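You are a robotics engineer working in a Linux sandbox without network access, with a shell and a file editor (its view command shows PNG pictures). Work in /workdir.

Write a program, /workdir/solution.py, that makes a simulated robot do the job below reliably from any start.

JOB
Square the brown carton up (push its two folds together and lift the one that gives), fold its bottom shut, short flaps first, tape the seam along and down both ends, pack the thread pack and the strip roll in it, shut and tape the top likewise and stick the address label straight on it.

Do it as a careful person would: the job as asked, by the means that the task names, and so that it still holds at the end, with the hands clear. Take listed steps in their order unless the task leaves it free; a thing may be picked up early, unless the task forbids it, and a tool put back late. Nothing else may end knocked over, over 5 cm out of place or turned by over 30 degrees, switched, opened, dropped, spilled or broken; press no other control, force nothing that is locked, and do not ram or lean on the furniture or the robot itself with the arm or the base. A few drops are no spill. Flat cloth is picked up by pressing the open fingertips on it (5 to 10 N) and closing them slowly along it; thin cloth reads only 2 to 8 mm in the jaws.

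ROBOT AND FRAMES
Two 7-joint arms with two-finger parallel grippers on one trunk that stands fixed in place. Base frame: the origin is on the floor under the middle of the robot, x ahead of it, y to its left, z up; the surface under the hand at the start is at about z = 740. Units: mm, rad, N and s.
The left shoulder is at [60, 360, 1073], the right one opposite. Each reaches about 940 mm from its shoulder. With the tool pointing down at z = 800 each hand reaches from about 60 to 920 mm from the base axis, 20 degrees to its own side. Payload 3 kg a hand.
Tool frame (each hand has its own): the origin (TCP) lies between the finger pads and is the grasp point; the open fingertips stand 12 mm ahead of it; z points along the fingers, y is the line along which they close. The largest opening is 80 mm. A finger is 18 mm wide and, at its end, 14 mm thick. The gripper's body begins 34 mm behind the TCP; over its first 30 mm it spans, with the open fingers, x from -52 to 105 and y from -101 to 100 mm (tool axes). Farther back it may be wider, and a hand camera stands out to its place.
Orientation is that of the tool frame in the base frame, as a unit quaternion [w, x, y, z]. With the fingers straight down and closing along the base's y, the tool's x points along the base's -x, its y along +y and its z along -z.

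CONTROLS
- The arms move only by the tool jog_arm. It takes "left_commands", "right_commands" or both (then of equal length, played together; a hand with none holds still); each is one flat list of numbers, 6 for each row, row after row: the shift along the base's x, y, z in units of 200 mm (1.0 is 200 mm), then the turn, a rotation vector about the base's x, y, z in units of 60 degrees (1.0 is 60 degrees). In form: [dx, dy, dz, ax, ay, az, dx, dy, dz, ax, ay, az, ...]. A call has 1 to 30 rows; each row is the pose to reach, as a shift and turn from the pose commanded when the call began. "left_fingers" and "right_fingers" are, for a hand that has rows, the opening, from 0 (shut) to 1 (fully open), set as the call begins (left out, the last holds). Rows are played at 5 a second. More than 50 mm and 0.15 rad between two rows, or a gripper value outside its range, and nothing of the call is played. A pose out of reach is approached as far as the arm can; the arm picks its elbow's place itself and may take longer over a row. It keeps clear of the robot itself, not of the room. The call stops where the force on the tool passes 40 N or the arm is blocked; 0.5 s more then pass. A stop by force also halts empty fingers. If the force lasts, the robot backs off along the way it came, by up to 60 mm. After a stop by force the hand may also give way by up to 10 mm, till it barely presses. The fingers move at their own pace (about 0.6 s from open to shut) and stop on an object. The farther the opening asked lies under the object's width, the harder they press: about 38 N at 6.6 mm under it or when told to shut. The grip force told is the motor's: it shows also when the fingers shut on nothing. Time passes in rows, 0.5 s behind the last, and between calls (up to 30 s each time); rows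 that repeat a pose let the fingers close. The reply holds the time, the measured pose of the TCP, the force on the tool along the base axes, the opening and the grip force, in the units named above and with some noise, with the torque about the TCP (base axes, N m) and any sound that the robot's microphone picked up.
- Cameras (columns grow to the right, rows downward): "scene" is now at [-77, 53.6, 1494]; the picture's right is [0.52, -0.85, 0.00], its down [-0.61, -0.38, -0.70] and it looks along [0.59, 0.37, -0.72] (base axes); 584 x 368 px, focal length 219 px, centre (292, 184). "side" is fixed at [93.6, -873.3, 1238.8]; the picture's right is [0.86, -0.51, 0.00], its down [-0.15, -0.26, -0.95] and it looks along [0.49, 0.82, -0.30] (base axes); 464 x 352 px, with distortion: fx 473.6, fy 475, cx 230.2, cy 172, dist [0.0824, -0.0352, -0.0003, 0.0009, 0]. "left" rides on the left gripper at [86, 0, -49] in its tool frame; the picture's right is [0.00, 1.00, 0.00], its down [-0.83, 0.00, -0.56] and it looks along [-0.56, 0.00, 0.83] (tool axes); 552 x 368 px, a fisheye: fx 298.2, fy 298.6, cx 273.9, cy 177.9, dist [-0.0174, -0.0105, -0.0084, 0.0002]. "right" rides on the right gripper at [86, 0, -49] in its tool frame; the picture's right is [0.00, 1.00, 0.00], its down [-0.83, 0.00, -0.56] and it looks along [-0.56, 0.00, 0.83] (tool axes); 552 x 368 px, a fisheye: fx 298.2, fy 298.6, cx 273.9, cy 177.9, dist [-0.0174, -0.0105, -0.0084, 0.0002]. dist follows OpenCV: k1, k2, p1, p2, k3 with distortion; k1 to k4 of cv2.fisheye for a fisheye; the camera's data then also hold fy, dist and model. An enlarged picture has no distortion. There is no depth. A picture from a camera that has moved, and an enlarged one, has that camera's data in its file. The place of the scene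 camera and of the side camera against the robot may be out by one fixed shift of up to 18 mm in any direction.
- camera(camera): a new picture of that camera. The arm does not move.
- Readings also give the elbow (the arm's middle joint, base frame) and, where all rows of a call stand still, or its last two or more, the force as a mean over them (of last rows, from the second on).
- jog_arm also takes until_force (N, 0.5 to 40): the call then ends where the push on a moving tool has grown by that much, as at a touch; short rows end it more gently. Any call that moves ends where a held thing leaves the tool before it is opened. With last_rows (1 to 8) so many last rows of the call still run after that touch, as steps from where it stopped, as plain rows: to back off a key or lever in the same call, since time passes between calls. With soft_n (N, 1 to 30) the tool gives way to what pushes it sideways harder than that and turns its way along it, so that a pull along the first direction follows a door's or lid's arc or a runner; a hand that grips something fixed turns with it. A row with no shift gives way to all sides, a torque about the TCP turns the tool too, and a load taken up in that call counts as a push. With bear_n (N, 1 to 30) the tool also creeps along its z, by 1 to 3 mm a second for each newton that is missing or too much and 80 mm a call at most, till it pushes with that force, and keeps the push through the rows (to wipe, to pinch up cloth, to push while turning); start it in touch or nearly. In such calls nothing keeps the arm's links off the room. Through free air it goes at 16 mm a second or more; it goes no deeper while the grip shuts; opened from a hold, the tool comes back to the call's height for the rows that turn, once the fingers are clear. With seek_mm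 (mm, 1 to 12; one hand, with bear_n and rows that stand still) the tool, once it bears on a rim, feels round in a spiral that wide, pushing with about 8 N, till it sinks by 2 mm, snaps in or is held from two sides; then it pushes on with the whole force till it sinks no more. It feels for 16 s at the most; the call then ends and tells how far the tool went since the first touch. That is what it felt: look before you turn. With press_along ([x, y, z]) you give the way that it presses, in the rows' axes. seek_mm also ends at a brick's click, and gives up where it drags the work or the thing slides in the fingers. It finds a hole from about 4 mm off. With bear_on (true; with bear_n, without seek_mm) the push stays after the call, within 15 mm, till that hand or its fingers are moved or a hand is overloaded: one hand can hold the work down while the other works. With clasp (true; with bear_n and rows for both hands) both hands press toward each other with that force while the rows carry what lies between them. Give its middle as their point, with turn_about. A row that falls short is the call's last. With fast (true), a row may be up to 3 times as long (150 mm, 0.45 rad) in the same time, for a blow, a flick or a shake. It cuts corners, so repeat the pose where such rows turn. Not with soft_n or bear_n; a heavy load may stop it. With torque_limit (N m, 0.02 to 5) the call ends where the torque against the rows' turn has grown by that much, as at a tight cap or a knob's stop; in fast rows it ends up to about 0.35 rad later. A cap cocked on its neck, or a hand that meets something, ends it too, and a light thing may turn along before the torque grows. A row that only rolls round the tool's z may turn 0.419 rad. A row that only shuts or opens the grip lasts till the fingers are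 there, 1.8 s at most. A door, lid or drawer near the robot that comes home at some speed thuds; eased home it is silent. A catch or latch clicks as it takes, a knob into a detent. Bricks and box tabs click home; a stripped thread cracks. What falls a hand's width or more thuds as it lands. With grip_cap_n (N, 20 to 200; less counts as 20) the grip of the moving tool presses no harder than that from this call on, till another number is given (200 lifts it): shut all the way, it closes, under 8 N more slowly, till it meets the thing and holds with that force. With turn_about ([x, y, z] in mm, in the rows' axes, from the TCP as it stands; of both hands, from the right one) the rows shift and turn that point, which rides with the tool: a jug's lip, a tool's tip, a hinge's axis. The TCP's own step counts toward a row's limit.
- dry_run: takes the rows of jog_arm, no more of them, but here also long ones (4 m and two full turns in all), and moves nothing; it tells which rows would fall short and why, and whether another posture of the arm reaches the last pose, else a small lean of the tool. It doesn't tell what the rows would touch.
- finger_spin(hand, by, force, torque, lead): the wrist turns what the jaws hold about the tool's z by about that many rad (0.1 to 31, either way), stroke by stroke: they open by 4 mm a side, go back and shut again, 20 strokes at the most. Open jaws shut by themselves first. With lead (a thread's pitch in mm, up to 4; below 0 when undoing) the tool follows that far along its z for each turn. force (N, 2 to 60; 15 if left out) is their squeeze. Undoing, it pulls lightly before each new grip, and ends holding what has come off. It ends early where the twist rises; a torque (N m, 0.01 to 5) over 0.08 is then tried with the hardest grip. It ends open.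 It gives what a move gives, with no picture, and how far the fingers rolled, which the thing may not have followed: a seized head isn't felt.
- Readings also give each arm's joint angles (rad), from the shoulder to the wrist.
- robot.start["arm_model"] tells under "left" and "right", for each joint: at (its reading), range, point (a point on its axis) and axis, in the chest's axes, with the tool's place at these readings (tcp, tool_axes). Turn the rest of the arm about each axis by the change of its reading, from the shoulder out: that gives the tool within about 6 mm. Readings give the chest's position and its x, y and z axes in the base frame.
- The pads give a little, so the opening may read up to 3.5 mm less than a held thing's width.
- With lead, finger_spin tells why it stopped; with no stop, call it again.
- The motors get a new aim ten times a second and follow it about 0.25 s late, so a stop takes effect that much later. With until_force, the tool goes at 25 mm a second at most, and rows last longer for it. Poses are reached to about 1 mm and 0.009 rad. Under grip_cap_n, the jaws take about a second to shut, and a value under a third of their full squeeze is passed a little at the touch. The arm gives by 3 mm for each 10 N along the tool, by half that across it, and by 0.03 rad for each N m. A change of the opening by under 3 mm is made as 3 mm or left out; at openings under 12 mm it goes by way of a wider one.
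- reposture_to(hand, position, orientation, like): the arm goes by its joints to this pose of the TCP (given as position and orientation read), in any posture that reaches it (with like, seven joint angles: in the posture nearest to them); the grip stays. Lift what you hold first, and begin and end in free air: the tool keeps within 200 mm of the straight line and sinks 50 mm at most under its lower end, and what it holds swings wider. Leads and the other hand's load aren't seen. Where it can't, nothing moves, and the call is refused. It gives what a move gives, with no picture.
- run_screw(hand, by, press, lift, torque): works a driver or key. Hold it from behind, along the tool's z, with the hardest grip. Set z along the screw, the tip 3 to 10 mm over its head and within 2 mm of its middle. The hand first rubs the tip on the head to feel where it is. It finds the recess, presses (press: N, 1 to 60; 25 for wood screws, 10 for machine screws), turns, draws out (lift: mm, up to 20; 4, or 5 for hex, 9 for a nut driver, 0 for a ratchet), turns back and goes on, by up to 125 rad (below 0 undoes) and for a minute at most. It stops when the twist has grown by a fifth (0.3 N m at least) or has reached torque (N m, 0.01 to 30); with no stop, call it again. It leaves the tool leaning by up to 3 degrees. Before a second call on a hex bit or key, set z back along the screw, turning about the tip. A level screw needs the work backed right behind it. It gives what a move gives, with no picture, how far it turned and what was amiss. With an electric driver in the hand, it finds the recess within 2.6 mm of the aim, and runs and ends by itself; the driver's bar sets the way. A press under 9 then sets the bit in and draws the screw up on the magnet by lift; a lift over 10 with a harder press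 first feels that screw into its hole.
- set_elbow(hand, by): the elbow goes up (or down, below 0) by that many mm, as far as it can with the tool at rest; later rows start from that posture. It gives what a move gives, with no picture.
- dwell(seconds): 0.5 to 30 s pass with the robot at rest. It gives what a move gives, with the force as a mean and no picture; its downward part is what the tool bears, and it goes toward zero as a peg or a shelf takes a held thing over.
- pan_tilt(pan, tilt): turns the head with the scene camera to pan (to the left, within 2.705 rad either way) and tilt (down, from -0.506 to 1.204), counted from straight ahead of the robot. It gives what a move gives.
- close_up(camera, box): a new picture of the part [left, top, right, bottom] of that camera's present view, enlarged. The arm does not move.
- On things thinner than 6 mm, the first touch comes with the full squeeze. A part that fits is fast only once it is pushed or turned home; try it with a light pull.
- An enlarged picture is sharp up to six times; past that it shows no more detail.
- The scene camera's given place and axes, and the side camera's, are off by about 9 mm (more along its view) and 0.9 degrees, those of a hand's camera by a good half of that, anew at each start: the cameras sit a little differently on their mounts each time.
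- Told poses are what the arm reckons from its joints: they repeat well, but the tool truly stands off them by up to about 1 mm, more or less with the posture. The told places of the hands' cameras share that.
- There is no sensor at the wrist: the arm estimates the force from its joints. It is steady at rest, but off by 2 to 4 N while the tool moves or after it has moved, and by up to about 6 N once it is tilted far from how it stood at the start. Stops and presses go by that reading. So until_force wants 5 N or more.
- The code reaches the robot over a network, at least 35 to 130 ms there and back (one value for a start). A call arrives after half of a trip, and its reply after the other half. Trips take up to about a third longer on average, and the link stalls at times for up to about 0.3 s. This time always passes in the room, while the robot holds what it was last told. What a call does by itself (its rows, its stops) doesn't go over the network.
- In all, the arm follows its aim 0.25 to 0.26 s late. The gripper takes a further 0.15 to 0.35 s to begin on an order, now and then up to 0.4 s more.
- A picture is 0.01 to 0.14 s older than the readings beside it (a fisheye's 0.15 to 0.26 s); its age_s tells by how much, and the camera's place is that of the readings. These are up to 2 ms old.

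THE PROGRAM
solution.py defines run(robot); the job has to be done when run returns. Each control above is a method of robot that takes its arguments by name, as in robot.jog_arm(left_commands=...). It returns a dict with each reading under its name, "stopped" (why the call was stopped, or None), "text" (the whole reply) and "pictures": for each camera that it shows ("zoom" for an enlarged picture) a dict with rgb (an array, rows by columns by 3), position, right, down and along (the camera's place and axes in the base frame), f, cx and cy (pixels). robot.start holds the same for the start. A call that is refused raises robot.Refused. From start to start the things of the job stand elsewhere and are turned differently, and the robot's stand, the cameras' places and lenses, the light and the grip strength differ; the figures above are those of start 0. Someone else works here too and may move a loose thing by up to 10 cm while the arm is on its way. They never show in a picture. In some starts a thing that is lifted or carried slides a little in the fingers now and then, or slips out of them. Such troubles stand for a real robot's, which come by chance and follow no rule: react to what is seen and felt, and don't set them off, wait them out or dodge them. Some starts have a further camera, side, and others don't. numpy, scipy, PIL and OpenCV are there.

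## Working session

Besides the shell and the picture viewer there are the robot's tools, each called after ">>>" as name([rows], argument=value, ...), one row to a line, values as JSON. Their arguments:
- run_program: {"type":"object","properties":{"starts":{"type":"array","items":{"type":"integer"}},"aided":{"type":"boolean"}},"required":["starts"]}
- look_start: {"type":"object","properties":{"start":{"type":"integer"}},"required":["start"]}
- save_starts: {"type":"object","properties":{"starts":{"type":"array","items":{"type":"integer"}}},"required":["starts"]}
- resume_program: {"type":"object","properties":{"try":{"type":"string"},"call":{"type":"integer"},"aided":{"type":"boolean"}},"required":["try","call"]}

Start 0 reads:
clock: 0.0
left_position: [546.0, 375.1, 1075.6]
left_orientation: [0.0, 0.0, 1.0, 0.0]
left_force: [0.0, 0.0, 0.0]
left_torque: [0.0, 0.0, 0.0]
left_opening: 79.9
left_grip_force: 0.1
left_joint angles: [-0.028, -0.185, -0.003, 2.267, 0.0, 1.059, -0.03]
left_elbow: [83.0, 361.0, 1398.6]
right_position: [479.7, -67.8, 1022.5]
right_orientation: [0.0, -0.001, 1.0, 0.0]
right_force: [0.0, 0.0, 0.0]
right_torque: [0.0, 0.0, 0.0]
right_opening: 79.9
right_grip_force: 0.1
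right_joint angles: [0.534, -0.051, 0.075, 2.262, 0.003, 0.93, 0.602]
right_elbow: [114.0, -321.1, 1393.1]
chest position: [-0.1, 0.0, 1073.1]
chest axes: [[1.0, -0.0002, 0.0], [0.0002, 1.0, 0.0], [0.0, 0.0, 1.0]]
head pan, tilt: [0.553, 0.798]
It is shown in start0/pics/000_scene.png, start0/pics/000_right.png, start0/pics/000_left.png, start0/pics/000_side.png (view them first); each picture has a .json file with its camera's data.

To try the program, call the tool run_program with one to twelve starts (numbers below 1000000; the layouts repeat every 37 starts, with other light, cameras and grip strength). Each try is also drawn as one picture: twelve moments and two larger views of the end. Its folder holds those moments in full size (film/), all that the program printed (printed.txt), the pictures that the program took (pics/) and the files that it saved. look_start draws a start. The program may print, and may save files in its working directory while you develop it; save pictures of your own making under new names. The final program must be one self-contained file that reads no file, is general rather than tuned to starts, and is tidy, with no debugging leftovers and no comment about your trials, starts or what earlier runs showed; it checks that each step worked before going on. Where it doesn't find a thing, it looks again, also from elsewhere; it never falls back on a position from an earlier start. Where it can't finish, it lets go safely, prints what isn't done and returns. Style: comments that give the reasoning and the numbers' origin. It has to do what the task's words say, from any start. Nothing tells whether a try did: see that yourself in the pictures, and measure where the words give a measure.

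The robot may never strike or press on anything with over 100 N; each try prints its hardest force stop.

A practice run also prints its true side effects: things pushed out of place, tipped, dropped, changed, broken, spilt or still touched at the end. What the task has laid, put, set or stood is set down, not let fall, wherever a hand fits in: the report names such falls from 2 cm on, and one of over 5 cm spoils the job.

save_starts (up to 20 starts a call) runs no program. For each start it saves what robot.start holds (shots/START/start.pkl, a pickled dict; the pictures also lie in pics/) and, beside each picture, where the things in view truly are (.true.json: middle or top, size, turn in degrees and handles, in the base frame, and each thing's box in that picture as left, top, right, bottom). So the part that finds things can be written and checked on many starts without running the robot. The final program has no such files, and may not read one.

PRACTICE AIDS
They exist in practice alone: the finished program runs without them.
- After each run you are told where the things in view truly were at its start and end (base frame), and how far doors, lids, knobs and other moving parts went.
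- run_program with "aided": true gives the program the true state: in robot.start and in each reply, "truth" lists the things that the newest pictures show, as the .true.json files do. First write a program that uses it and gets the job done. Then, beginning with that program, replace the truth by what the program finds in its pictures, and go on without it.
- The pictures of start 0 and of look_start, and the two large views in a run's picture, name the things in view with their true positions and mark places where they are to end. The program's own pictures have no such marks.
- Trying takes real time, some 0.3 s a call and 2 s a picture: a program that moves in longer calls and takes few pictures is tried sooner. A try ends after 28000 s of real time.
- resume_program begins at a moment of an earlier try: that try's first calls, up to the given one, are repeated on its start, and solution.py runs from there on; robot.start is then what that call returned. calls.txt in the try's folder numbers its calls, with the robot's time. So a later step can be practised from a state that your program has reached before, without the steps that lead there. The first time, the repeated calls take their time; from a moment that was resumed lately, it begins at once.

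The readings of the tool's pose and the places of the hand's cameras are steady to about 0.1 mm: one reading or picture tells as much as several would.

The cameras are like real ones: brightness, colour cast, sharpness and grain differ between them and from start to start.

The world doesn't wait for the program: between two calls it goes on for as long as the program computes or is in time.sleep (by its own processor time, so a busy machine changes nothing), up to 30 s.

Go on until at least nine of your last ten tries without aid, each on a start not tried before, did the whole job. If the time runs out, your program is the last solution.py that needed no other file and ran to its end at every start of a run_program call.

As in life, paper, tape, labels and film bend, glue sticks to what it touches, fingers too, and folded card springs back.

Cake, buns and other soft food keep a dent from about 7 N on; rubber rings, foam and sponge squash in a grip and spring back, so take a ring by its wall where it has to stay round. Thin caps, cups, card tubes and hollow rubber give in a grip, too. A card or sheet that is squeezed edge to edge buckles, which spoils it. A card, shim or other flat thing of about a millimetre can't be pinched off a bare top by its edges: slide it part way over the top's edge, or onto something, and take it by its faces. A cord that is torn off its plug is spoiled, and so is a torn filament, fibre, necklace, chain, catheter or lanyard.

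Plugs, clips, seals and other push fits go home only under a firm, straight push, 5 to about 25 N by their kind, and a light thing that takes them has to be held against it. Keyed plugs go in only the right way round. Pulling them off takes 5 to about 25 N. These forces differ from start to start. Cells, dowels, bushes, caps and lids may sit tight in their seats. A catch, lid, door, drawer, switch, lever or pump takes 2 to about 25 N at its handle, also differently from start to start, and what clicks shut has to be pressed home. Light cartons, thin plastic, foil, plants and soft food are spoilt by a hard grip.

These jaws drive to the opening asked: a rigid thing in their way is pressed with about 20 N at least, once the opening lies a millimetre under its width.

```bash
cd /workdir; ls -laR . | head -50; nproc; free -g; python3 -V; python3 -c "import numpy, scipy, cv2, PIL; print(numpy.__version__, scipy.__version__, cv2.__version__, PIL.__version__)"
```

```text
.:
total 16
drwxr-xr-x  4 agent agent 4096 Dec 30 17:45 .
drwxr-xr-x 22 root  root  4096 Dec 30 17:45 ..
drwxr-xr-x  2 agent agent 4096 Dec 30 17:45 pics
drwxr-xr-x  3 agent agent 4096 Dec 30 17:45 start0

./pics:
total 8
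drwxr-xr-x 2 agent agent 4096 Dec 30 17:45 .
drwxr-xr-x 4 agent agent 4096 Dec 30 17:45 ..

./start0:
total 12
drwxr-xr-x 3 agent agent 4096 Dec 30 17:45 .
drwxr-xr-x 4 agent agent 4096 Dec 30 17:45 ..
drwxr-xr-x 2 agent agent 4096 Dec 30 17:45 pics

./start0/pics:
total 1120
drwxr-xr-x 2 agent agent   4096 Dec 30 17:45 .
drwxr-xr-x 3 agent agent   4096 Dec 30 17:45 ..
-rw-r--r-- 1 agent agent    270 Jan  1  1970 000_left.json
-rw-r--r-- 1 agent agent 298339 Jan  1  1970 000_left.png
-rw-r--r-- 1 agent agent    269 Jan  1  1970 000_right.json
-rw-r--r-- 1 agent agent 247132 Jan  1  1970 000_right.png
-rw-r--r-- 1 agent agent    194 Jan  1  1970 000_scene.json
-rw-r--r-- 1 agent agent 309279 Jan  1  1970 000_scene.png
-rw-r--r-- 1 agent agent    273 Jan  1  1970 000_side.json
-rw-r--r-- 1 agent agent 260748 Jan  1  1970 000_side.png
2
               total        used        free      shared  buff/cache   available
Mem:               3           0           3           0           0           3
Swap:              0           0           0
Python 3.13.15
2.3.5 1.16.1 4.12.0 12.3.0
```

View /workdir/start0/pics/000_scene.png

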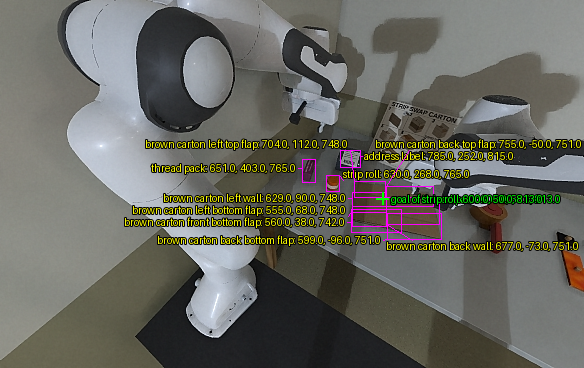

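View /workdir/start0/pics/000_right.png

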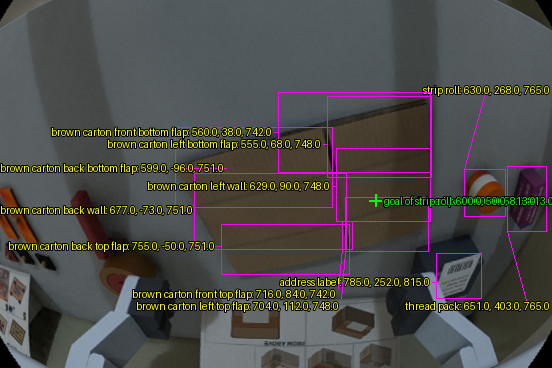

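View /workdir/start0/pics/000_left.png

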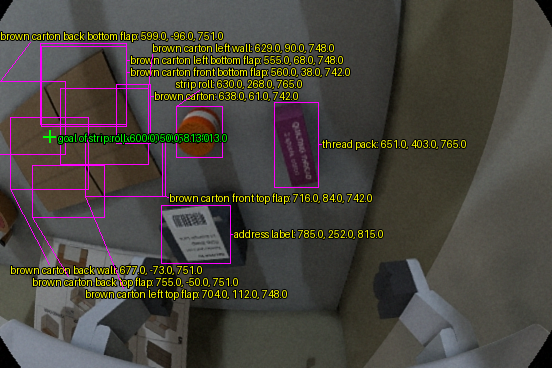

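View /workdir/start0/pics/000_side.png

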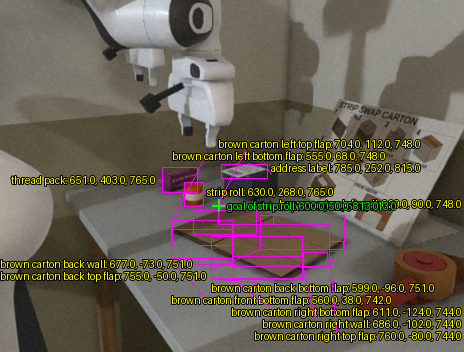

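>>> save_starts(starts=[0,1,2,3,4,5,6,7,8,9,10,11,12,13,14,15,16,17,18,19])

```text
shots/0: start.pkl, pics/000_scene.true.json, pics/000_right.true.json, pics/000_left.true.json, pics/000_side.true.json
shots/1: start.pkl, pics/000_scene.true.json, pics/000_right.true.json, pics/000_left.true.json, pics/000_side.true.json
shots/2: start.pkl, pics/000_scene.true.json, pics/000_right.true.json, pics/000_left.true.json, pics/000_side.true.json
shots/3: start.pkl, pics/000_scene.true.json, pics/000_right.true.json, pics/000_left.true.json, pics/000_side.true.json
shots/4: start.pkl, pics/000_scene.true.json, pics/000_right.true.json, pics/000_left.true.json, pics/000_side.true.json
shots/5: start.pkl, pics/000_scene.true.json, pics/000_right.true.json, pics/000_left.true.json, pics/000_side.true.json
shots/6: start.pkl, pics/000_scene.true.json, pics/000_right.true.json, pics/000_left.true.json, pics/000_side.true.json
shots/7: start.pkl, pics/000_scene.true.json, pics/000_right.true.json, pics/000_left.true.json, pics/000_side.true.json
shots/8: start.pkl, pics/000_scene.true.json, pics/000_right.true.json, pics/000_left.true.json, pics/000_side.true.json
shots/9: start.pkl, pics/000_scene.true.json, pics/000_right.true.json, pics/000_left.true.json, pics/000_side.true.json
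shots/10: start.pkl, pics/000_scene.true.json, pics/000_right.true.json, pics/000_left.true.json, pics/000_side.true.json
shots/11: start.pkl, pics/000_scene.true.json, pics/000_right.true.json, pics/000_left.true.json, pics/000_side.true.json
shots/12: start.pkl, pics/000_scene.true.json, pics/000_right.true.json, pics/000_left.true.json, pics/000_side.true.json
shots/13: start.pkl, pics/000_scene.true.json, pics/000_right.true.json, pics/000_left.true.json, pics/000_side.true.json
shots/14: start.pkl, pics/000_scene.true.json, pics/000_right.true.json, pics/000_left.true.json, pics/000_side.true.json
shots/15: start.pkl, pics/000_scene.true.json, pics/000_right.true.json, pics/000_left.true.json, pics/000_side.true.json
shots/16: start.pkl, pics/000_scene.true.json, pics/000_right.true.json, pics/000_left.true.json, pics/000_side.true.json
shots/17: start.pkl, pics/000_scene.true.json, pics/000_right.true.json, pics/000_left.true.json, pics/000_side.true.json
shots/18: start.pkl, pics/000_scene.true.json, pics/000_right.true.json, pics/000_left.true.json, pics/000_side.true.json
shots/19: start.pkl, pics/000_scene.true.json, pics/000_right.true.json, pics/000_left.true.json, pics/000_side.true.json
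```

```bash
cd /workdir; cat start0/pics/*.json; ls -R shots | head -40
```

```text
{"position": [460.3, 375.2, 1125.9], "right": [-0.001, 1.0, 0.0001], "down": [0.8272, 0.0008, 0.5619], "along": [0.5619, 0.0007, -0.8272], "f": 298.2, "cx": 273.9, "cy": 177.9, "fy": 298.6, "dist": [-0.0174, -0.0105, -0.0084, 0.0002], "model": "fisheye", "age_s": 0.178}{"position": [393.8, -68.0, 1071.4], "right": [-0.0026, 1.0, -0.0003], "down": [0.827, 0.0022, 0.5623], "along": [0.5623, 0.0012, -0.827], "f": 298.2, "cx": 273.9, "cy": 177.9, "fy": 298.6, "dist": [-0.0174, -0.0105, -0.0084, 0.0002], "model": "fisheye", "age_s": 0.19}{"position": [-77.0, 53.6, 1494.0], "right": [0.5246, -0.8514, 0.0], "down": [-0.6096, -0.3756, -0.6981], "along": [0.5943, 0.3662, -0.716], "f": 219.0, "cx": 292.0, "cy": 184.0, "age_s": 0.027}{"position": [93.6, -873.3, 1238.8], "right": [0.8607, -0.5092, 0.0], "down": [-0.1546, -0.2613, -0.9528], "along": [0.4851, 0.82, -0.3036], "f": 473.6, "cx": 230.2, "cy": 172.0, "fy": 475.0, "dist": [0.0824, -0.0352, -0.0003, 0.0009, 0], "model": "radial", "age_s": 0.032}shots:
0
1
10
11
12
13
14
15
16
17
18
19
2
3
4
5
6
7
8
9

shots/0:
pics
start.pkl

shots/0/pics:
000_left.json
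000_left.png
000_left.true.json
000_right.json
000_right.png
000_right.true.json
000_scene.json
000_scene.png
000_scene.true.json
000_side.json
000_side.png
000_side.true.json
```

```bash
cd /workdir; for c in scene right left side; do echo $c; cat shots/0/pics/000_$c.true.json; echo; done; python3 -c "
import pickle
s=pickle.load(open('shots/0/start.pkl','rb'))
for k,v in s.items():
    if k!='pictures': print(k, ':', v)
for k,v in s['pictures'].items(): print(k, {a:(b if a!='rgb' else b.shape) for a,b in v.items()})
"
```

```text
scene
{"time_s": 0.0, "things": [{"name": "brown carton", "centre": [638.0, 61.0, 742.0], "size": [200.0, 91.0, 4.0], "yaw": -74.0, "tilt": 0, "foot_top_z": [740.0, 743.0]}, {"name": "thread pack", "centre": [651.0, 403.0, 765.0], "size": [105.0, 38.0, 50.0], "yaw": 15.0, "tilt": 0, "foot_top_z": [740.0, 790.0], "box": [302, 159, 315, 182]}, {"name": "brown carton inside", "top": [600.0, 50.0, 813.0], "size": [188.0, 128.0], "yaw": -74.0}, {"name": "strip roll", "centre": [630.0, 268.0, 765.0], "size": [54.0, 54.0, 51.0], "yaw": 160.0, "tilt": 0, "foot_top_z": [740.0, 791.0], "box": [326, 175, 339, 191]}, {"name": "address label", "centre": [785.0, 252.0, 815.0], "size": [76.0, 114.0, 0.0], "yaw": -79.0, "tilt": 0, "foot_top_z": [814.0, 816.0], "box": [340, 150, 360, 167]}, {"name": "brown carton back bottom flap", "centre": [599.0, -96.0, 751.0], "handles": [[582.0, -135.0, 751.0]], "moves": "turns", "axis": [0.28, -0.96, 0.0], "pivot": [633.0, -86.0, 751.0], "now": 0.0, "shut_open": [90.0, 0.0], "box": [387, 213, 441, 239]}, {"name": "brown carton front bottom flap", "centre": [560.0, 38.0, 742.0], "handles": [[525.0, 62.0, 742.0]], "moves": "turns", "axis": [-0.28, 0.96, 0.0], "pivot": [594.0, 48.0, 742.0], "now": 0.0, "shut_open": [90.0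, 0.0], "box": [351, 209, 401, 232]}, {"name": "brown carton right bottom flap", "centre": [611.0, -124.0, 744.0], "handles": [[579.0, -110.0, 743.0]], "moves": "turns", "axis": [-0.28, 0.96, -0.03], "pivot": [646.0, -114.0, 744.0], "now": -0.0, "shut_open": [90.0, 0.0]}, {"name": "brown carton left bottom flap", "centre": [555.0, 68.0, 748.0], "handles": [[535.0, 39.0, 749.0]], "moves": "turns", "axis": [0.28, -0.96, 0.03], "pivot": [589.0, 78.0, 748.0], "now": 0.0, "shut_open": [90.0, 0.0], "box": [352, 206, 386, 226]}, {"name": "brown carton back wall", "centre": [677.0, -73.0, 751.0], "moves": "turns", "axis": [-0.96, -0.28, 0.0], "pivot": [705.0, -169.0, 749.0], "now": 178.0, "shut_open": [90.0, 0.0], "box": [386, 197, 439, 224]}, {"name": "brown carton right wall", "centre": [686.0, -102.0, 744.0], "moves": "turns", "axis": [-0.96, -0.28, 0.0], "pivot": [666.0, -35.0, 743.0], "now": 2.0, "shut_open": [90.0, 0.0]}, {"name": "brown carton left wall", "centre": [629.0, 90.0, 748.0], "moves": "turns", "axis": [-0.96, -0.28, 0.0], "pivot": [649.0, 23.0, 749.0], "now": 2.0, "shut_open": [90.0, 0.0], "box": [352, 192, 386, 212]}, {"name": "brown carton back top flap", "centre": [755.0, -50.0, 751.0], "handles": [[781.0, -43.0, 751.0]], "moves": "turns", "axis": [-0.28, 0.96, 0.0], "pivot": [721.0, -60.0, 751.0], "now": 0.0, "shut_open": [90.0, 0.0], "box": [386, 186, 433, 206]}, {"name": "brown carton right top flap", "centre": [760.0, -80.0, 744.0], "handles": [[786.0, -73.0, 744.0]], "moves": "turns", "axis": [0.28, -0.96, 0.03], "pivot": [726.0, -90.0, 744.0], "now": -0.0, "shut_open": [90.0, 0.0]}, {"name": "brown carton front top flap", "centre": [716.0, 84.0, 742.0], "handles": [[742.0, 92.0, 742.0]], "moves": "turns", "axis": [0.28, -0.96, 0.0], "pivot": [682.0, 74.0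, 742.0], "now": 0.0, "shut_open": [90.0, 0.0]}, {"name": "brown carton left top flap", "centre": [704.0, 112.0, 748.0], "handles": [[730.0, 120.0, 748.0]], "moves": "turns", "axis": [-0.28, 0.96, -0.03], "pivot": [669.0, 102.0, 748.0], "now": 0.0, "shut_open": [90.0, 0.0], "box": [354, 181, 385, 197]}]}
right
{"time_s": 0.0, "things": [{"name": "brown carton", "centre": [638.0, 61.0, 742.0], "size": [200.0, 91.0, 4.0], "yaw": -74.0, "tilt": 0, "foot_top_z": [740.0, 743.0]}, {"name": "thread pack", "centre": [651.0, 403.0, 765.0], "size": [105.0, 38.0, 50.0], "yaw": 15.0, "tilt": 0, "foot_top_z": [740.0, 790.0], "box": [507, 166, 546, 231]}, {"name": "brown carton inside", "top": [600.0, 50.0, 813.0], "size": [188.0, 128.0], "yaw": -74.0}, {"name": "strip roll", "centre": [630.0, 268.0, 765.0], "size": [54.0, 54.0, 51.0], "yaw": 160.0, "tilt": 0, "foot_top_z": [740.0, 791.0], "box": [464, 169, 505, 216]}, {"name": "address label", "centre": [785.0, 252.0, 815.0], "size": [76.0, 114.0, 0.0], "yaw": -79.0, "tilt": 0, "foot_top_z": [814.0, 816.0], "box": [436, 253, 481, 298]}, {"name": "brown carton back bottom flap", "centre": [599.0, -96.0, 751.0], "handles": [[582.0, -135.0, 751.0]], "moves": "turns", "axis": [0.28, -0.96, 0.0], "pivot": [633.0, -86.0, 751.0], "now": 0.0, "shut_open": [90.0, 0.0], "box": [175, 127, 332, 207]}, {"name": "brown carton front bottom flap", "centre": [560.0, 38.0, 742.0], "handles": [[525.0, 62.0, 742.0]], "moves": "turns", "axis": [-0.28, 0.96, 0.0], "pivot": [594.0, 48.0, 742.0], "now": 0.0, "shut_open": [90.0, 0.0], "box": [278, 92, 430, 172]}, {"name": "brown carton right bottom flap", "centre": [611.0, -124.0, 744.0], "handles": [[579.0, -110.0, 743.0]], "moves": "turns", "axis": [-0.28, 0.96, -0.03], "pivot": [646.0, -114.0, 744.0], "now":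 -0.0, "shut_open": [90.0, 0.0]}, {"name": "brown carton left bottom flap", "centre": [555.0, 68.0, 748.0], "handles": [[535.0, 39.0, 749.0]], "moves": "turns", "axis": [0.28, -0.96, 0.03], "pivot": [589.0, 78.0, 748.0], "now": 0.0, "shut_open": [90.0, 0.0], "box": [327, 96, 431, 177]}, {"name": "brown carton back wall", "centre": [677.0, -73.0, 751.0], "moves": "turns", "axis": [-0.96, -0.28, 0.0], "pivot": [705.0, -169.0, 749.0], "now": 178.0, "shut_open": [90.0, 0.0], "box": [194, 173, 346, 249]}, {"name": "brown carton right wall", "centre": [686.0, -102.0, 744.0], "moves": "turns", "axis": [-0.96, -0.28, 0.0], "pivot": [666.0, -35.0, 743.0], "now": 2.0, "shut_open": [90.0, 0.0]}, {"name": "brown carton left wall", "centre": [629.0, 90.0, 748.0], "moves": "turns", "axis": [-0.96, -0.28, 0.0], "pivot": [649.0, 23.0, 749.0], "now": 2.0, "shut_open": [90.0, 0.0], "box": [336, 148, 430, 221]}, {"name": "brown carton back top flap", "centre": [755.0, -50.0, 751.0], "handles": [[781.0, -43.0, 751.0]], "moves": "turns", "axis": [-0.28, 0.96, 0.0], "pivot": [721.0, -60.0, 751.0], "now": 0.0, "shut_open": [90.0, 0.0], "box": [221, 224, 349, 274]}, {"name": "brown carton right top flap", "centre": [760.0, -80.0, 744.0], "handles": [[786.0, -73.0, 744.0]], "moves": "turns", "axis": [0.28, -0.96, 0.03], "pivot": [726.0, -90.0, 744.0], "now": -0.0, "shut_open": [90.0, 0.0]}, {"name": "brown carton front top flap", "centre": [716.0, 84.0, 742.0], "handles": [[742.0, 92.0, 742.0]], "moves": "turns", "axis": [0.28, -0.96, 0.0], "pivot": [682.0, 74.0, 742.0], "now": 0.0, "shut_open": [90.0, 0.0], "box": [342, 221, 352, 249]}, {"name": "brown carton left top flap", "centre": [704.0, 112.0, 748.0], "handles": [[730.0, 120.0, 748.0]], "moves": "turns", "axis": [-0.28, 0.96, -0.03], "pivot":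 [669.0, 102.0, 748.0], "now": 0.0, "shut_open": [90.0, 0.0], "box": [345, 197, 428, 251]}]}
left
{"time_s": 0.0, "things": [{"name": "brown carton", "centre": [638.0, 61.0, 742.0], "size": [200.0, 91.0, 4.0], "yaw": -74.0, "tilt": 0, "foot_top_z": [740.0, 743.0], "box": [116, 84, 150, 143]}, {"name": "thread pack", "centre": [651.0, 403.0, 765.0], "size": [105.0, 38.0, 50.0], "yaw": 15.0, "tilt": 0, "foot_top_z": [740.0, 790.0], "box": [274, 102, 318, 187]}, {"name": "brown carton inside", "top": [600.0, 50.0, 813.0], "size": [188.0, 128.0], "yaw": -74.0}, {"name": "strip roll", "centre": [630.0, 268.0, 765.0], "size": [54.0, 54.0, 51.0], "yaw": 160.0, "tilt": 0, "foot_top_z": [740.0, 791.0], "box": [176, 106, 222, 157]}, {"name": "address label", "centre": [785.0, 252.0, 815.0], "size": [76.0, 114.0, 0.0], "yaw": -79.0, "tilt": 0, "foot_top_z": [814.0, 816.0], "box": [161, 205, 230, 263]}, {"name": "brown carton back bottom flap", "centre": [599.0, -96.0, 751.0], "handles": [[582.0, -135.0, 751.0]], "moves": "turns", "axis": [0.28, -0.96, 0.0], "pivot": [633.0, -86.0, 751.0], "now": 0.0, "shut_open": [90.0, 0.0], "box": [-4, 81, 65, 154]}, {"name": "brown carton front bottom flap", "centre": [560.0, 38.0, 742.0], "handles": [[525.0, 62.0, 742.0]], "moves": "turns", "axis": [-0.28, 0.96, 0.0], "pivot": [594.0, 48.0, 742.0], "now": 0.0, "shut_open": [90.0, 0.0], "box": [40, 43, 126, 124]}, {"name": "brown carton right bottom flap", "centre": [611.0, -124.0, 744.0], "handles": [[579.0, -110.0, 743.0]], "moves": "turns", "axis": [-0.28, 0.96, -0.03], "pivot": [646.0, -114.0, 744.0], "now": -0.0, "shut_open": [90.0, 0.0]}, {"name": "brown carton left bottom flap", "centre": [555.0, 68.0, 748.0], "handles": [[535.0, 39.0, 749.0]], "moves": "turns", "axis": [0.28, -0.96, 0.03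], "pivot": [589.0, 78.0, 748.0], "now": 0.0, "shut_open": [90.0, 0.0], "box": [41, 46, 126, 126]}, {"name": "brown carton back wall", "centre": [677.0, -73.0, 751.0], "moves": "turns", "axis": [-0.96, -0.28, 0.0], "pivot": [705.0, -169.0, 749.0], "now": 178.0, "shut_open": [90.0, 0.0], "box": [10, 117, 88, 189]}, {"name": "brown carton right wall", "centre": [686.0, -102.0, 744.0], "moves": "turns", "axis": [-0.96, -0.28, 0.0], "pivot": [666.0, -35.0, 743.0], "now": 2.0, "shut_open": [90.0, 0.0]}, {"name": "brown carton left wall", "centre": [629.0, 90.0, 748.0], "moves": "turns", "axis": [-0.96, -0.28, 0.0], "pivot": [649.0, 23.0, 749.0], "now": 2.0, "shut_open": [90.0, 0.0], "box": [60, 88, 148, 164]}, {"name": "brown carton back top flap", "centre": [755.0, -50.0, 751.0], "handles": [[781.0, -43.0, 751.0]], "moves": "turns", "axis": [-0.28, 0.96, 0.0], "pivot": [721.0, -60.0, 751.0], "now": 0.0, "shut_open": [90.0, 0.0], "box": [32, 165, 104, 217]}, {"name": "brown carton right top flap", "centre": [760.0, -80.0, 744.0], "handles": [[786.0, -73.0, 744.0]], "moves": "turns", "axis": [0.28, -0.96, 0.03], "pivot": [726.0, -90.0, 744.0], "now": -0.0, "shut_open": [90.0, 0.0]}, {"name": "brown carton front top flap", "centre": [716.0, 84.0, 742.0], "handles": [[742.0, 92.0, 742.0]], "moves": "turns", "axis": [0.28, -0.96, 0.0], "pivot": [682.0, 74.0, 742.0], "now": 0.0, "shut_open": [90.0, 0.0], "box": [85, 141, 165, 196]}, {"name": "brown carton left top flap", "centre": [704.0, 112.0, 748.0], "handles": [[730.0, 120.0, 748.0]], "moves": "turns", "axis": [-0.28, 0.96, -0.03], "pivot": [669.0, 102.0, 748.0], "now": 0.0, "shut_open": [90.0, 0.0], "box": [85, 140, 162, 196]}]}
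side
{"time_s": 0.0, "things": [{"name": "brown carton", "centre": [638.0, 61.0, 742.0], "size": [200.0, 91.0, 4.0], "yaw": -74.0, "tilt": 0, "foot_top_z": [740.0, 743.0]}, {"name": "thread pack", "centre": [651.0, 403.0, 765.0], "size": [105.0, 38.0, 50.0], "yaw": 15.0, "tilt": 0, "foot_top_z": [740.0, 790.0], "box": [162, 167, 197, 192]}, {"name": "brown carton inside", "top": [600.0, 50.0, 813.0], "size": [188.0, 128.0], "yaw": -74.0}, {"name": "strip roll", "centre": [630.0, 268.0, 765.0], "size": [54.0, 54.0, 51.0], "yaw": 160.0, "tilt": 0, "foot_top_z": [740.0, 791.0], "box": [184, 182, 203, 206]}, {"name": "address label", "centre": [785.0, 252.0, 815.0], "size": [76.0, 114.0, 0.0], "yaw": -79.0, "tilt": 0, "foot_top_z": [814.0, 816.0], "box": [221, 164, 267, 178]}, {"name": "brown carton back bottom flap", "centre": [599.0, -96.0, 751.0], "handles": [[582.0, -135.0, 751.0]], "moves": "turns", "axis": [0.28, -0.96, 0.0], "pivot": [633.0, -86.0, 751.0], "now": 0.0, "shut_open": [90.0, 0.0], "box": [211, 236, 302, 278]}, {"name": "brown carton front bottom flap", "centre": [560.0, 38.0, 742.0], "handles": [[525.0, 62.0, 742.0]], "moves": "turns", "axis": [-0.28, 0.96, 0.0], "pivot": [594.0, 48.0, 742.0], "now": 0.0, "shut_open": [90.0, 0.0], "box": [171, 229, 233, 258]}, {"name": "brown carton right bottom flap", "centre": [611.0, -124.0, 744.0], "handles": [[579.0, -110.0, 743.0]], "moves": "turns", "axis": [-0.28, 0.96, -0.03], "pivot": [646.0, -114.0, 744.0], "now": -0.0, "shut_open": [90.0, 0.0], "box": [233, 256, 303, 279]}, {"name": "brown carton left bottom flap", "centre": [555.0, 68.0, 748.0], "handles": [[535.0, 39.0, 749.0]], "moves": "turns", "axis": [0.28, -0.96, 0.03], "pivot": [589.0, 78.0, 748.0], "now": 0.0, "shut_open": [90.0, 0.0], "box": [172, 220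, 233, 245]}, {"name": "brown carton back wall", "centre": [677.0, -73.0, 751.0], "moves": "turns", "axis": [-0.96, -0.28, 0.0], "pivot": [705.0, -169.0, 749.0], "now": 178.0, "shut_open": [90.0, 0.0], "box": [232, 224, 329, 266]}, {"name": "brown carton right wall", "centre": [686.0, -102.0, 744.0], "moves": "turns", "axis": [-0.96, -0.28, 0.0], "pivot": [666.0, -35.0, 743.0], "now": 2.0, "shut_open": [90.0, 0.0], "box": [303, 252, 327, 267]}, {"name": "brown carton left wall", "centre": [629.0, 90.0, 748.0], "moves": "turns", "axis": [-0.96, -0.28, 0.0], "pivot": [649.0, 23.0, 749.0], "now": 2.0, "shut_open": [90.0, 0.0], "box": [193, 210, 256, 234]}, {"name": "brown carton back top flap", "centre": [755.0, -50.0, 751.0], "handles": [[781.0, -43.0, 751.0]], "moves": "turns", "axis": [-0.28, 0.96, 0.0], "pivot": [721.0, -60.0, 751.0], "now": 0.0, "shut_open": [90.0, 0.0], "box": [260, 215, 344, 249]}, {"name": "brown carton right top flap", "centre": [760.0, -80.0, 744.0], "handles": [[786.0, -73.0, 744.0]], "moves": "turns", "axis": [0.28, -0.96, 0.03], "pivot": [726.0, -90.0, 744.0], "now": -0.0, "shut_open": [90.0, 0.0], "box": [329, 241, 343, 251]}, {"name": "brown carton front top flap", "centre": [716.0, 84.0, 742.0], "handles": [[742.0, 92.0, 742.0]], "moves": "turns", "axis": [0.28, -0.96, 0.0], "pivot": [682.0, 74.0, 742.0], "now": 0.0, "shut_open": [90.0, 0.0]}, {"name": "brown carton left top flap", "centre": [704.0, 112.0, 748.0], "handles": [[730.0, 120.0, 748.0]], "moves": "turns", "axis": [-0.28, 0.96, -0.03], "pivot": [669.0, 102.0, 748.0], "now": 0.0, "shut_open": [90.0, 0.0], "box": [218, 204, 273, 224]}]}
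stopped : None
text : clock: 0.0
left_position: [546.0, 375.1, 1075.6]
left_orientation: [0.0, 0.0, 1.0, 0.0]
left_force: [0.0, 0.0, 0.0]
left_torque: [0.0, 0.0, 0.0]
left_opening: 79.9
left_grip_force: 0.1
left_joint angles: [-0.028, -0.185, -0.003, 2.267, 0.0, 1.059, -0.03]
left_elbow: [83.0, 361.0, 1398.6]
right_position: [479.7, -67.8, 1022.5]
right_orientation: [0.0, -0.001, 1.0, 0.0]
right_force: [0.0, 0.0, 0.0]
right_torque: [0.0, 0.0, 0.0]
right_opening: 79.9
right_grip_force: 0.1
right_joint angles: [0.534, -0.051, 0.075, 2.262, 0.003, 0.93, 0.602]
right_elbow: [114.0, -321.1, 1393.1]
chest position: [-0.1, 0.0, 1073.1]
chest axes: [[1.0, -0.0002, 0.0], [0.0002, 1.0, 0.0], [0.0, 0.0, 1.0]]
head pan, tilt: [0.553, 0.798]
clock : 0.0
left_position : [546.0, 375.1, 1075.6]
left_orientation : [0.0, 0.0, 1.0, 0.0]
left_force : [0.0, 0.0, 0.0]
left_torque : [0.0, 0.0, 0.0]
left_opening : 79.9
left_grip_force : 0.1
left_joint angles : [-0.028, -0.185, -0.003, 2.267, 0.0, 1.059, -0.03]
left_elbow : [83.0, 361.0, 1398.6]
right_position : [479.7, -67.8, 1022.5]
right_orientation : [0.0, -0.001, 1.0, 0.0]
right_force : [0.0, 0.0, 0.0]
right_torque : [0.0, 0.0, 0.0]
right_opening : 79.9
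right_grip_force : 0.1
right_joint angles : [0.534, -0.051, 0.075, 2.262, 0.003, 0.93, 0.602]
right_elbow : [114.0, -321.1, 1393.1]
chest position : [-0.1, 0.0, 1073.1]
chest axes : [[1.0, -0.0002, 0.0], [0.0002, 1.0, 0.0], [0.0, 0.0, 1.0]]
head pan, tilt : [0.553, 0.798]
arm_model : {'left': {'at': [-0.02775, -0.18483, -0.00367, 2.26736, -0.00052, 1.05976, -0.03037], 'range': [[-2.86234, 2.86234], [-1.72788, 1.72788], [-2.86234, 2.86234], [0.10472, 3.03687], [-2.86234, 2.86234], [-0.57596, 3.12414], [-3.64774, 2.07694]], 'point': [[60.0, 360.0, 0.0], [60.0, 360.0, 0.0], [2.0, 358.4, 310.6], [83.0, 360.9, 325.8], [458.0, 372.7, 209.7], [458.0, 372.7, 209.7], [545.9, 375.4, 102.6]], 'axis': [[0.0, 0.0, -1.0], [-0.0278, 0.9996, 0.0], [0.1837, 0.0051, -0.983], [-0.0314, 0.9995, -0.0007], [-0.8715, -0.0271, 0.4897], [-0.0311, 0.9995, -0.0002], [0.0008, 0.0002, 1.0]], 'slides': [False, False, False, False, False, False, False], 'tcp': [545.8, 375.4, 2.6], 'tool_axes': [[-1.0, -0.0007, 0.0008], [-0.0007, 1.0, -0.0002], [-0.0008, -0.0002, -1.0]]}, 'right': {'at': [0.53337, -0.05079, 0.0747, 2.26212, 0.00419, 0.93026, 0.60301], 'range': [[-2.86234, 2.86234], [-1.72788, 1.72788], [-2.86234, 2.86234], [0.10472, 3.03687], [-2.86234, 2.86234], [-0.57596, 3.12414], [-3.64774, 2.07694]], 'point': [[60.0, -360.0, 0.0], [60.0, -360.0, 0.0], [46.2, -368.2, 315.6], [113.8, -321.1, 319.8], [407.3, -117.6, 156.4], [407.3, -117.6, 156.4], [479.7, -67.6, 49.4]], 'axis': [[0.0, 0.0, 1.0], [-0.5084, 0.8611, 0.0], [-0.0437, -0.0258, 0.9987], [-0.5712, 0.8208, -0.0038], [0.6594, 0.456, -0.5977], [-0.5691, 0.8223, -0.0005], [0.0001, -0.0005, -1.0]], 'slides': [False, False, False, False, False, False, False], 'tcp': [479.7, -67.6, -50.6], 'tool_axes': [[-1.0, -0.0025, -0.0001], [-0.0025, 1.0, -0.0005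], [0.0001, -0.0005, -1.0]]}}
scene {'position': array([ -77. ,   53.6, 1494. ]), 'right': array([ 0.5246, -0.8514,  0.    ]), 'down': array([-0.6096, -0.3756, -0.6981]), 'along': array([ 0.5943,  0.3662, -0.716 ]), 'f': 219.0, 'cx': 292.0, 'cy': 184.0, 'age_s': 0.027, 'rgb': (368, 584, 3)}
right {'position': array([ 393.8,  -68. , 1071.4]), 'right': array([-2.6e-03,  1.0e+00, -3.0e-04]), 'down': array([0.827 , 0.0022, 0.5623]), 'along': array([ 0.5623,  0.0012, -0.827 ]), 'f': 298.2, 'cx': 273.9, 'cy': 177.9, 'fy': 298.6, 'dist': array([-0.0174, -0.0105, -0.0084,  0.0002]), 'model': 'fisheye', 'age_s': 0.19, 'rgb': (368, 552, 3)}
left {'position': array([ 460.3,  375.2, 1125.9]), 'right': array([-1.e-03,  1.e+00,  1.e-04]), 'down': array([8.272e-01, 8.000e-04, 5.619e-01]), 'along': array([ 5.619e-01,  7.000e-04, -8.272e-01]), 'f': 298.2, 'cx': 273.9, 'cy': 177.9, 'fy': 298.6, 'dist': array([-0.0174, -0.0105, -0.0084,  0.0002]), 'model': 'fisheye', 'age_s': 0.178, 'rgb': (368, 552, 3)}
side {'position': array([  93.6, -873.3, 1238.8]), 'right': array([ 0.8607, -0.5092,  0.    ]), 'down': array([-0.1546, -0.2613, -0.9528]), 'along': array([ 0.4851,  0.82  , -0.3036]), 'f': 473.6, 'cx': 230.2, 'cy': 172.0, 'fy': 475.0, 'dist': array([ 0.0824, -0.0352, -0.0003,  0.0009,  0.    ]), 'model': 'radial', 'age_s': 0.032, 'rgb': (352, 464, 3)}
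```

>>> save_starts(starts=[20,21,22,23,24,25,26,27,28,29,30,31,32,33,34,35,36])

```text
shots/20: start.pkl, pics/000_scene.true.json, pics/000_right.true.json, pics/000_left.true.json, pics/000_side.true.json
shots/21: start.pkl, pics/000_scene.true.json, pics/000_right.true.json, pics/000_left.true.json, pics/000_side.true.json
shots/22: start.pkl, pics/000_scene.true.json, pics/000_right.true.json, pics/000_left.true.json, pics/000_side.true.json
shots/23: start.pkl, pics/000_scene.true.json, pics/000_right.true.json, pics/000_left.true.json, pics/000_side.true.json
shots/24: start.pkl, pics/000_scene.true.json, pics/000_right.true.json, pics/000_left.true.json, pics/000_side.true.json
shots/25: start.pkl, pics/000_scene.true.json, pics/000_right.true.json, pics/000_left.true.json, pics/000_side.true.json
shots/26: start.pkl, pics/000_scene.true.json, pics/000_right.true.json, pics/000_left.true.json, pics/000_side.true.json
shots/27: start.pkl, pics/000_scene.true.json, pics/000_right.true.json, pics/000_left.true.json, pics/000_side.true.json
shots/28: start.pkl, pics/000_scene.true.json, pics/000_right.true.json, pics/000_left.true.json, pics/000_side.true.json
shots/29: start.pkl, pics/000_scene.true.json, pics/000_right.true.json, pics/000_left.true.json, pics/000_side.true.json
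shots/30: start.pkl, pics/000_scene.true.json, pics/000_right.true.json, pics/000_left.true.json, pics/000_side.true.json
shots/31: start.pkl, pics/000_scene.true.json, pics/000_right.true.json, pics/000_left.true.json, pics/000_side.true.json
shots/32: start.pkl, pics/000_scene.true.json, pics/000_right.true.json, pics/000_left.true.json, pics/000_side.true.json
shots/33: start.pkl, pics/000_scene.true.json, pics/000_right.true.json, pics/000_left.true.json, pics/000_side.true.json
shots/34: start.pkl, pics/000_scene.true.json, pics/000_right.true.json, pics/000_left.true.json, pics/000_side.true.json
shots/35: start.pkl, pics/000_scene.true.json, pics/000_right.true.json, pics/000_left.true.json, pics/000_side.true.json
shots/36: start.pkl, pics/000_scene.true.json, pics/000_right.true.json, pics/000_left.true.json, pics/000_side.true.json
```

```bash
cd /workdir; mkdir -p dev; cat > dev/summ.py <<'E'
import json,glob,pickle,numpy as np
for s in range(37):
    T={}
    for f in glob.glob(f'shots/{s}/pics/*.true.json'):
        for t in json.load(open(f))['things']: T[t['name']]=t
    st=pickle.load(open(f'shots/{s}/start.pkl','rb'))
    def f(n):
        if n not in T: return '-'
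        t=T[n]; return '(%d,%d,%d)%d'%(*t.get('centre',t.get('top')),t['yaw'])
    extra=[n for n in T if not n.startswith('brown carton') and n not in('thread pack','strip roll','address label')]
    print(s,'C',f('brown carton'),T['brown carton']['size'],T['brown carton inside']['size'],'bw',T.get('brown carton back wall',{}).get('now'),'P',f('thread pack'),'R',f('strip roll'),'L',f('address label'),extra)
E
python3 dev/summ.py
python3 - <<'E'
from PIL import Image
ims=[Image.open(f'/workdir/shots/{s}/pics/000_scene.png').convert('RGB') for s in range(9)]
w,h=ims[0].size
M=Image.new('RGB',(w*3,h*3))
for i,im in enumerate(ims): M.paste(im,((i%3)*w,(i//3)*h))
M.save('/workdir/dev/m.png')
E
```

```text
0 C (638,61,742)-74 [200.0, 91.0, 4.0] [188.0, 128.0] bw 178.0 P (651,403,765)15 R (630,268,765)160 L (785,252,815)-79 []
1 C (630,64,742)-107 [200.0, 91.0, 4.0] [188.0, 128.0] bw 178.0 P (607,349,765)-176 R (660,248,765)-144 L (892,237,815)-88 ['red tape gun', 'carton leaflet']
2 C (547,21,742)-129 [200.0, 91.0, 4.0] [188.0, 128.0] bw 178.0 P (590,222,765)-59 R (719,98,765)25 L (749,266,815)-120 ['carton leaflet', 'label feeder', 'red tape gun']
3 C (644,91,742)-67 [200.0, 91.0, 4.0] [188.0, 128.0] bw 178.0 P (578,353,765)93 R (729,386,765)-108 L (921,322,815)-112 []Traceback (most recent call last):
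  File "/workdir/dev/summ.py", line 11, in <module>
    print(s,'C',f('brown carton'),T['brown carton']['size'],T['brown carton inside']['size'],'bw',T.get('brown carton back wall',{}).get('now'),'P',f('thread pack'),'R',f('strip roll'),'L',f('address label'),extra)
                                  ~^^^^^^^^^^^^^^^^
KeyError: 'brown carton'
```

View /workdir/dev/m.png

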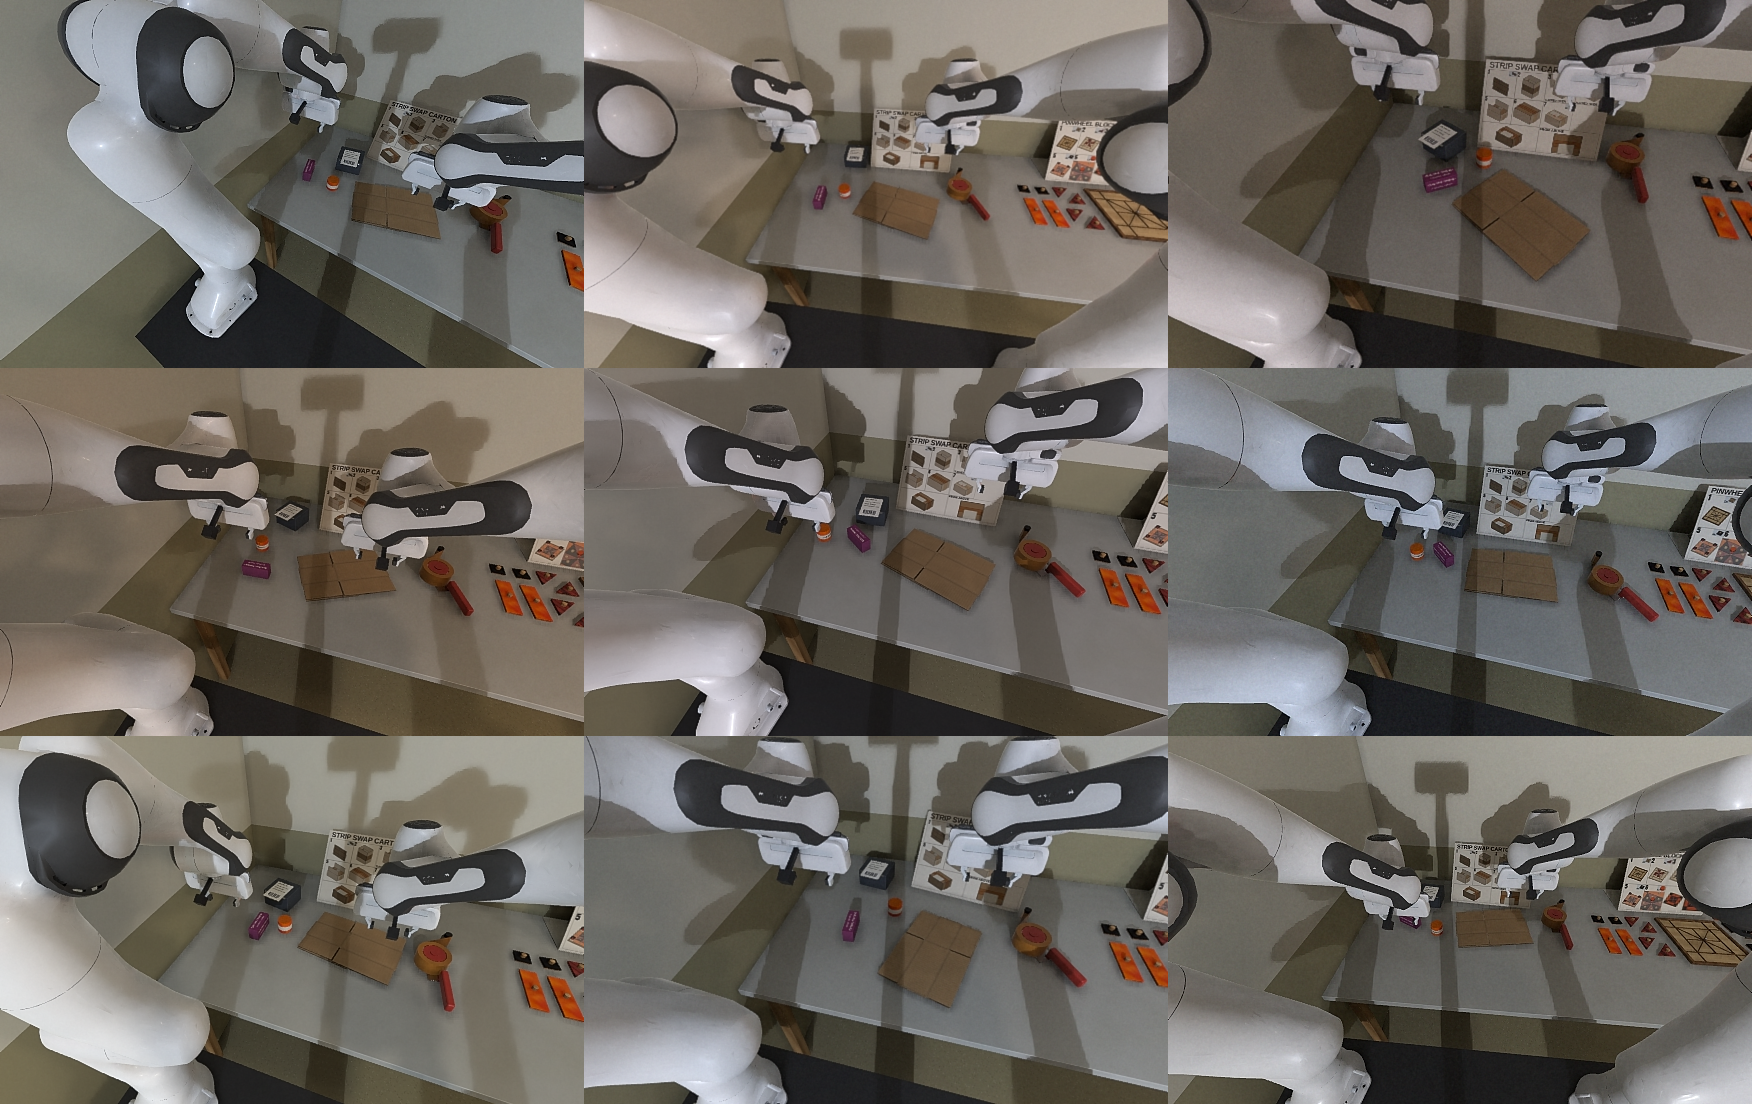

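```bash
cd /workdir; cat > dev/summ.py <<'E'
import json,glob,pickle,numpy as np
names=set()
for s in range(37):
    T={}
    for f in glob.glob(f'shots/{s}/pics/*.true.json'):
        for t in json.load(open(f))['things']: T[t['name']]=t
    names|=set(T)
    def f(n):
        if n not in T: return '-'
        t=T[n]; return '(%d,%d)%d'%(*t.get('centre',t.get('top'))[:2],t.get('yaw',999))
    print(s,'C',f('brown carton'),'in',f('brown carton inside'),'P',f('thread pack'),'R',f('strip roll'),'L',f('address label'),'G',f('red tape gun'),'Lf',f('carton leaflet'),'F',f('label feeder'))
    if s in(2,):
        for n in('red tape gun','carton leaflet','label feeder'): print(T[n])
print(names)
E
python3 dev/summ.py
```

```text
0 C (638,61)-74 in (600,50)-74 P (651,403)15 R (630,268)160 L (785,252)-79 G - Lf - F -
1 C (630,64)-107 in (592,75)-107 P (607,349)-176 R (660,248)-144 L (892,237)-88 G (708,-309)21 Lf (984,-55)-90 F -
2 C (547,21)-129 in (516,46)-129 P (590,222)-59 R (719,98)25 L (749,266)-120 G (768,-380)-1 Lf (894,-76)-90 F (771,252)-120
{'name': 'red tape gun', 'centre': [768.0, -380.0, 769.0], 'size': [307.0, 125.0, 58.0], 'yaw': -1.0, 'tilt': 0, 'foot_top_z': [740.0, 798.0], 'handles': [[675.0, -396.0, 769.0]], 'box': [-38, 122, 18, 248]}
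{'name': 'carton leaflet', 'centre': [894.0, -76.0, 873.0], 'size': [420.0, 193.0, 265.0], 'yaw': -90.0, 'tilt': 0, 'foot_top_z': [740.0, 1005.0], 'box': [-21, 194, 208, 392]}
{'name': 'label feeder', 'centre': [771.0, 252.0, 777.0], 'size': [120.0, 118.0, 75.0], 'yaw': -120.0, 'tilt': 0, 'foot_top_z': [740.0, 815.0], 'box': [187, 154, 295, 261]}
3 C (644,91)-67 in (608,76)-67 P (578,353)93 R (729,386)-108 L (921,322)-112 G - Lf - F -
4 C - in (597,42)-112 P (641,269)51 R (637,410)-19 L (779,258)-86 G (695,-384)35 Lf - F -
5 C (635,34)-87 in (595,32)-87 P (660,242)-135 R (649,352)-31 L (835,250)-98 G - Lf - F -
6 C (690,131)-102 in (651,139)-102 P (636,417)-1 R (675,326)137 L (808,402)-103 G (638,-219)5 Lf - F (833,396)-103
7 C - in (641,4)163 P (599,278)-176 R (729,147)163 L (881,262)-99 G (642,-349)31 Lf - F -
8 C (690,-12)-82 in (650,-17)-82 P (696,313)-117 R (648,175)-115 L (846,242)-95 G - Lf - F -
9 C - in (508,215)-128 P (598,414)-64 R (784,158)47 L (845,319)-108 G (654,-271)11 Lf (942,-11)-91 F -
10 C (577,148)-98 in (538,153)-98 P (539,451)-92 R (731,447)112 L (775,305)-90 G (633,-314)-8 Lf (924,-36)-90 F (801,305)-90
11 C (698,28)-114 in (662,44)-114 P (635,247)-116 R (763,218)64 L (773,365)-80 G - Lf - F (799,369)-80
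12 C - in (679,103)-120 P (553,395)39 R (732,265)20 L (896,324)-112 G - Lf - F -
13 C - in (538,18)-122 P (460,223)-54 R (413,332)22 L (726,297)-100 G (523,-324)-14 Lf - F -
14 C (636,53)-67 in (600,37)-67 P (633,261)146 R (536,391)-3 L (789,267)-63 G - Lf - F -
15 C (565,38)-90 in (525,38)-90 P (479,334)-77 R (562,255)-103 L (686,255)-78 G - Lf (782,-50)-92 F -
16 C - in (663,113)-126 P (524,247)58 R (687,449)-175 L (794,379)-86 G (661,-310)11 Lf (958,-10)-92 F -
17 C - in (515,83)-135 P (649,334)-62 R (526,283)119 L (778,250)-75 G (599,-334)-3 Lf - F -
18 C (674,71)-91 in (635,72)-91 P (402,239)-134 R (730,448)-15 L (711,310)-98 G - Lf - F (737,306)-98
19 C (581,113)-53 in (550,89)-53 P (668,348)-64 R (538,302)15 L (868,304)-80 G - Lf - F -
20 C - in (450,108)-171 P (565,357)48 R (445,277)7 L (735,292)-100 G (573,-272)26 Lf - F (760,288)-100
21 C (508,-39)169 in (515,0)169 P (664,250)-151 R (603,389)79 L (816,273)-96 G - Lf - F (842,270)-96
22 C (723,24)-90 in (683,24)-90 P (601,247)115 R (772,213)8 L (815,361)-81 G (684,-318)12 Lf - F -
23 C (692,36)-120 in (658,56)-120 P (605,313)-172 R (739,280)-11 L (845,362)-73 G - Lf - F (870,370)-73
24 C (671,47)-82 in (632,42)-82 P (504,389)107 R (456,222)135 L (706,319)-66 G - Lf - F (730,329)-66
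25 C - in (513,19)-154 P (551,348)120 R (486,175)92 L (763,254)-58 G - Lf (810,-59)-92 F -
26 C - in (530,75)-151 P (592,269)63 R (412,242)-154 L (726,273)-117 G - Lf - F (749,261)-117
27 C (540,24)-66 in (504,8)-66 P (612,226)165 R (421,191)92 L (734,256)-93 G - Lf (871,-55)-88 F -
28 C (547,29)-80 in (508,22)-80 P (573,335)64 R (603,214)-172 L (716,273)-89 G - Lf - F -
29 C (732,55)158 in (746,92)158 P (474,316)138 R (669,328)144 L (760,373)-91 G - Lf - F -
30 C (584,145)-73 in (546,134)-73 P (716,277)-72 R (606,427)-39 L (822,323)-112 G (662,-274)29 Lf - F -
31 C - in (639,144)-141 P (691,377)1 R (476,244)136 L (838,356)-60 G - Lf - F -
32 C (725,93)-109 in (688,106)-109 P (754,388)20 R (545,310)-95 L (927,294)-86 G (794,-326)12 Lf (1034,-5)-90 F -
33 C (550,52)-94 in (510,55)-94 P (655,309)-44 R (491,242)6 L (788,355)-71 G - Lf (865,7)-100 F (813,364)-71
34 C (612,102)-70 in (575,89)-70 P (733,397)-56 R (595,288)-60 L (841,243)-73 G - Lf - F -
35 C (633,-5)-67 in (596,-20)-67 P (647,423)77 R (466,188)-87 L (759,256)-89 G - Lf - F (785,256)-89
36 C (544,80)-82 in (505,75)-82 P (566,339)78 R (476,318)-167 L (706,315)-82 G (639,-337)-12 Lf (866,16)-86 F (732,319)-82
{'brown carton left top flap', 'brown carton left bottom flap', 'label feeder', 'brown carton left wall', 'brown carton back bottom flap', 'brown carton back top flap', 'brown carton front top flap', 'brown carton inside', 'strip roll', 'brown carton right top flap', 'brown carton right bottom flap', 'brown carton right wall', 'brown carton', 'thread pack', 'address label', 'brown carton front bottom flap', 'brown carton back wall', 'carton leaflet', 'red tape gun'}
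```

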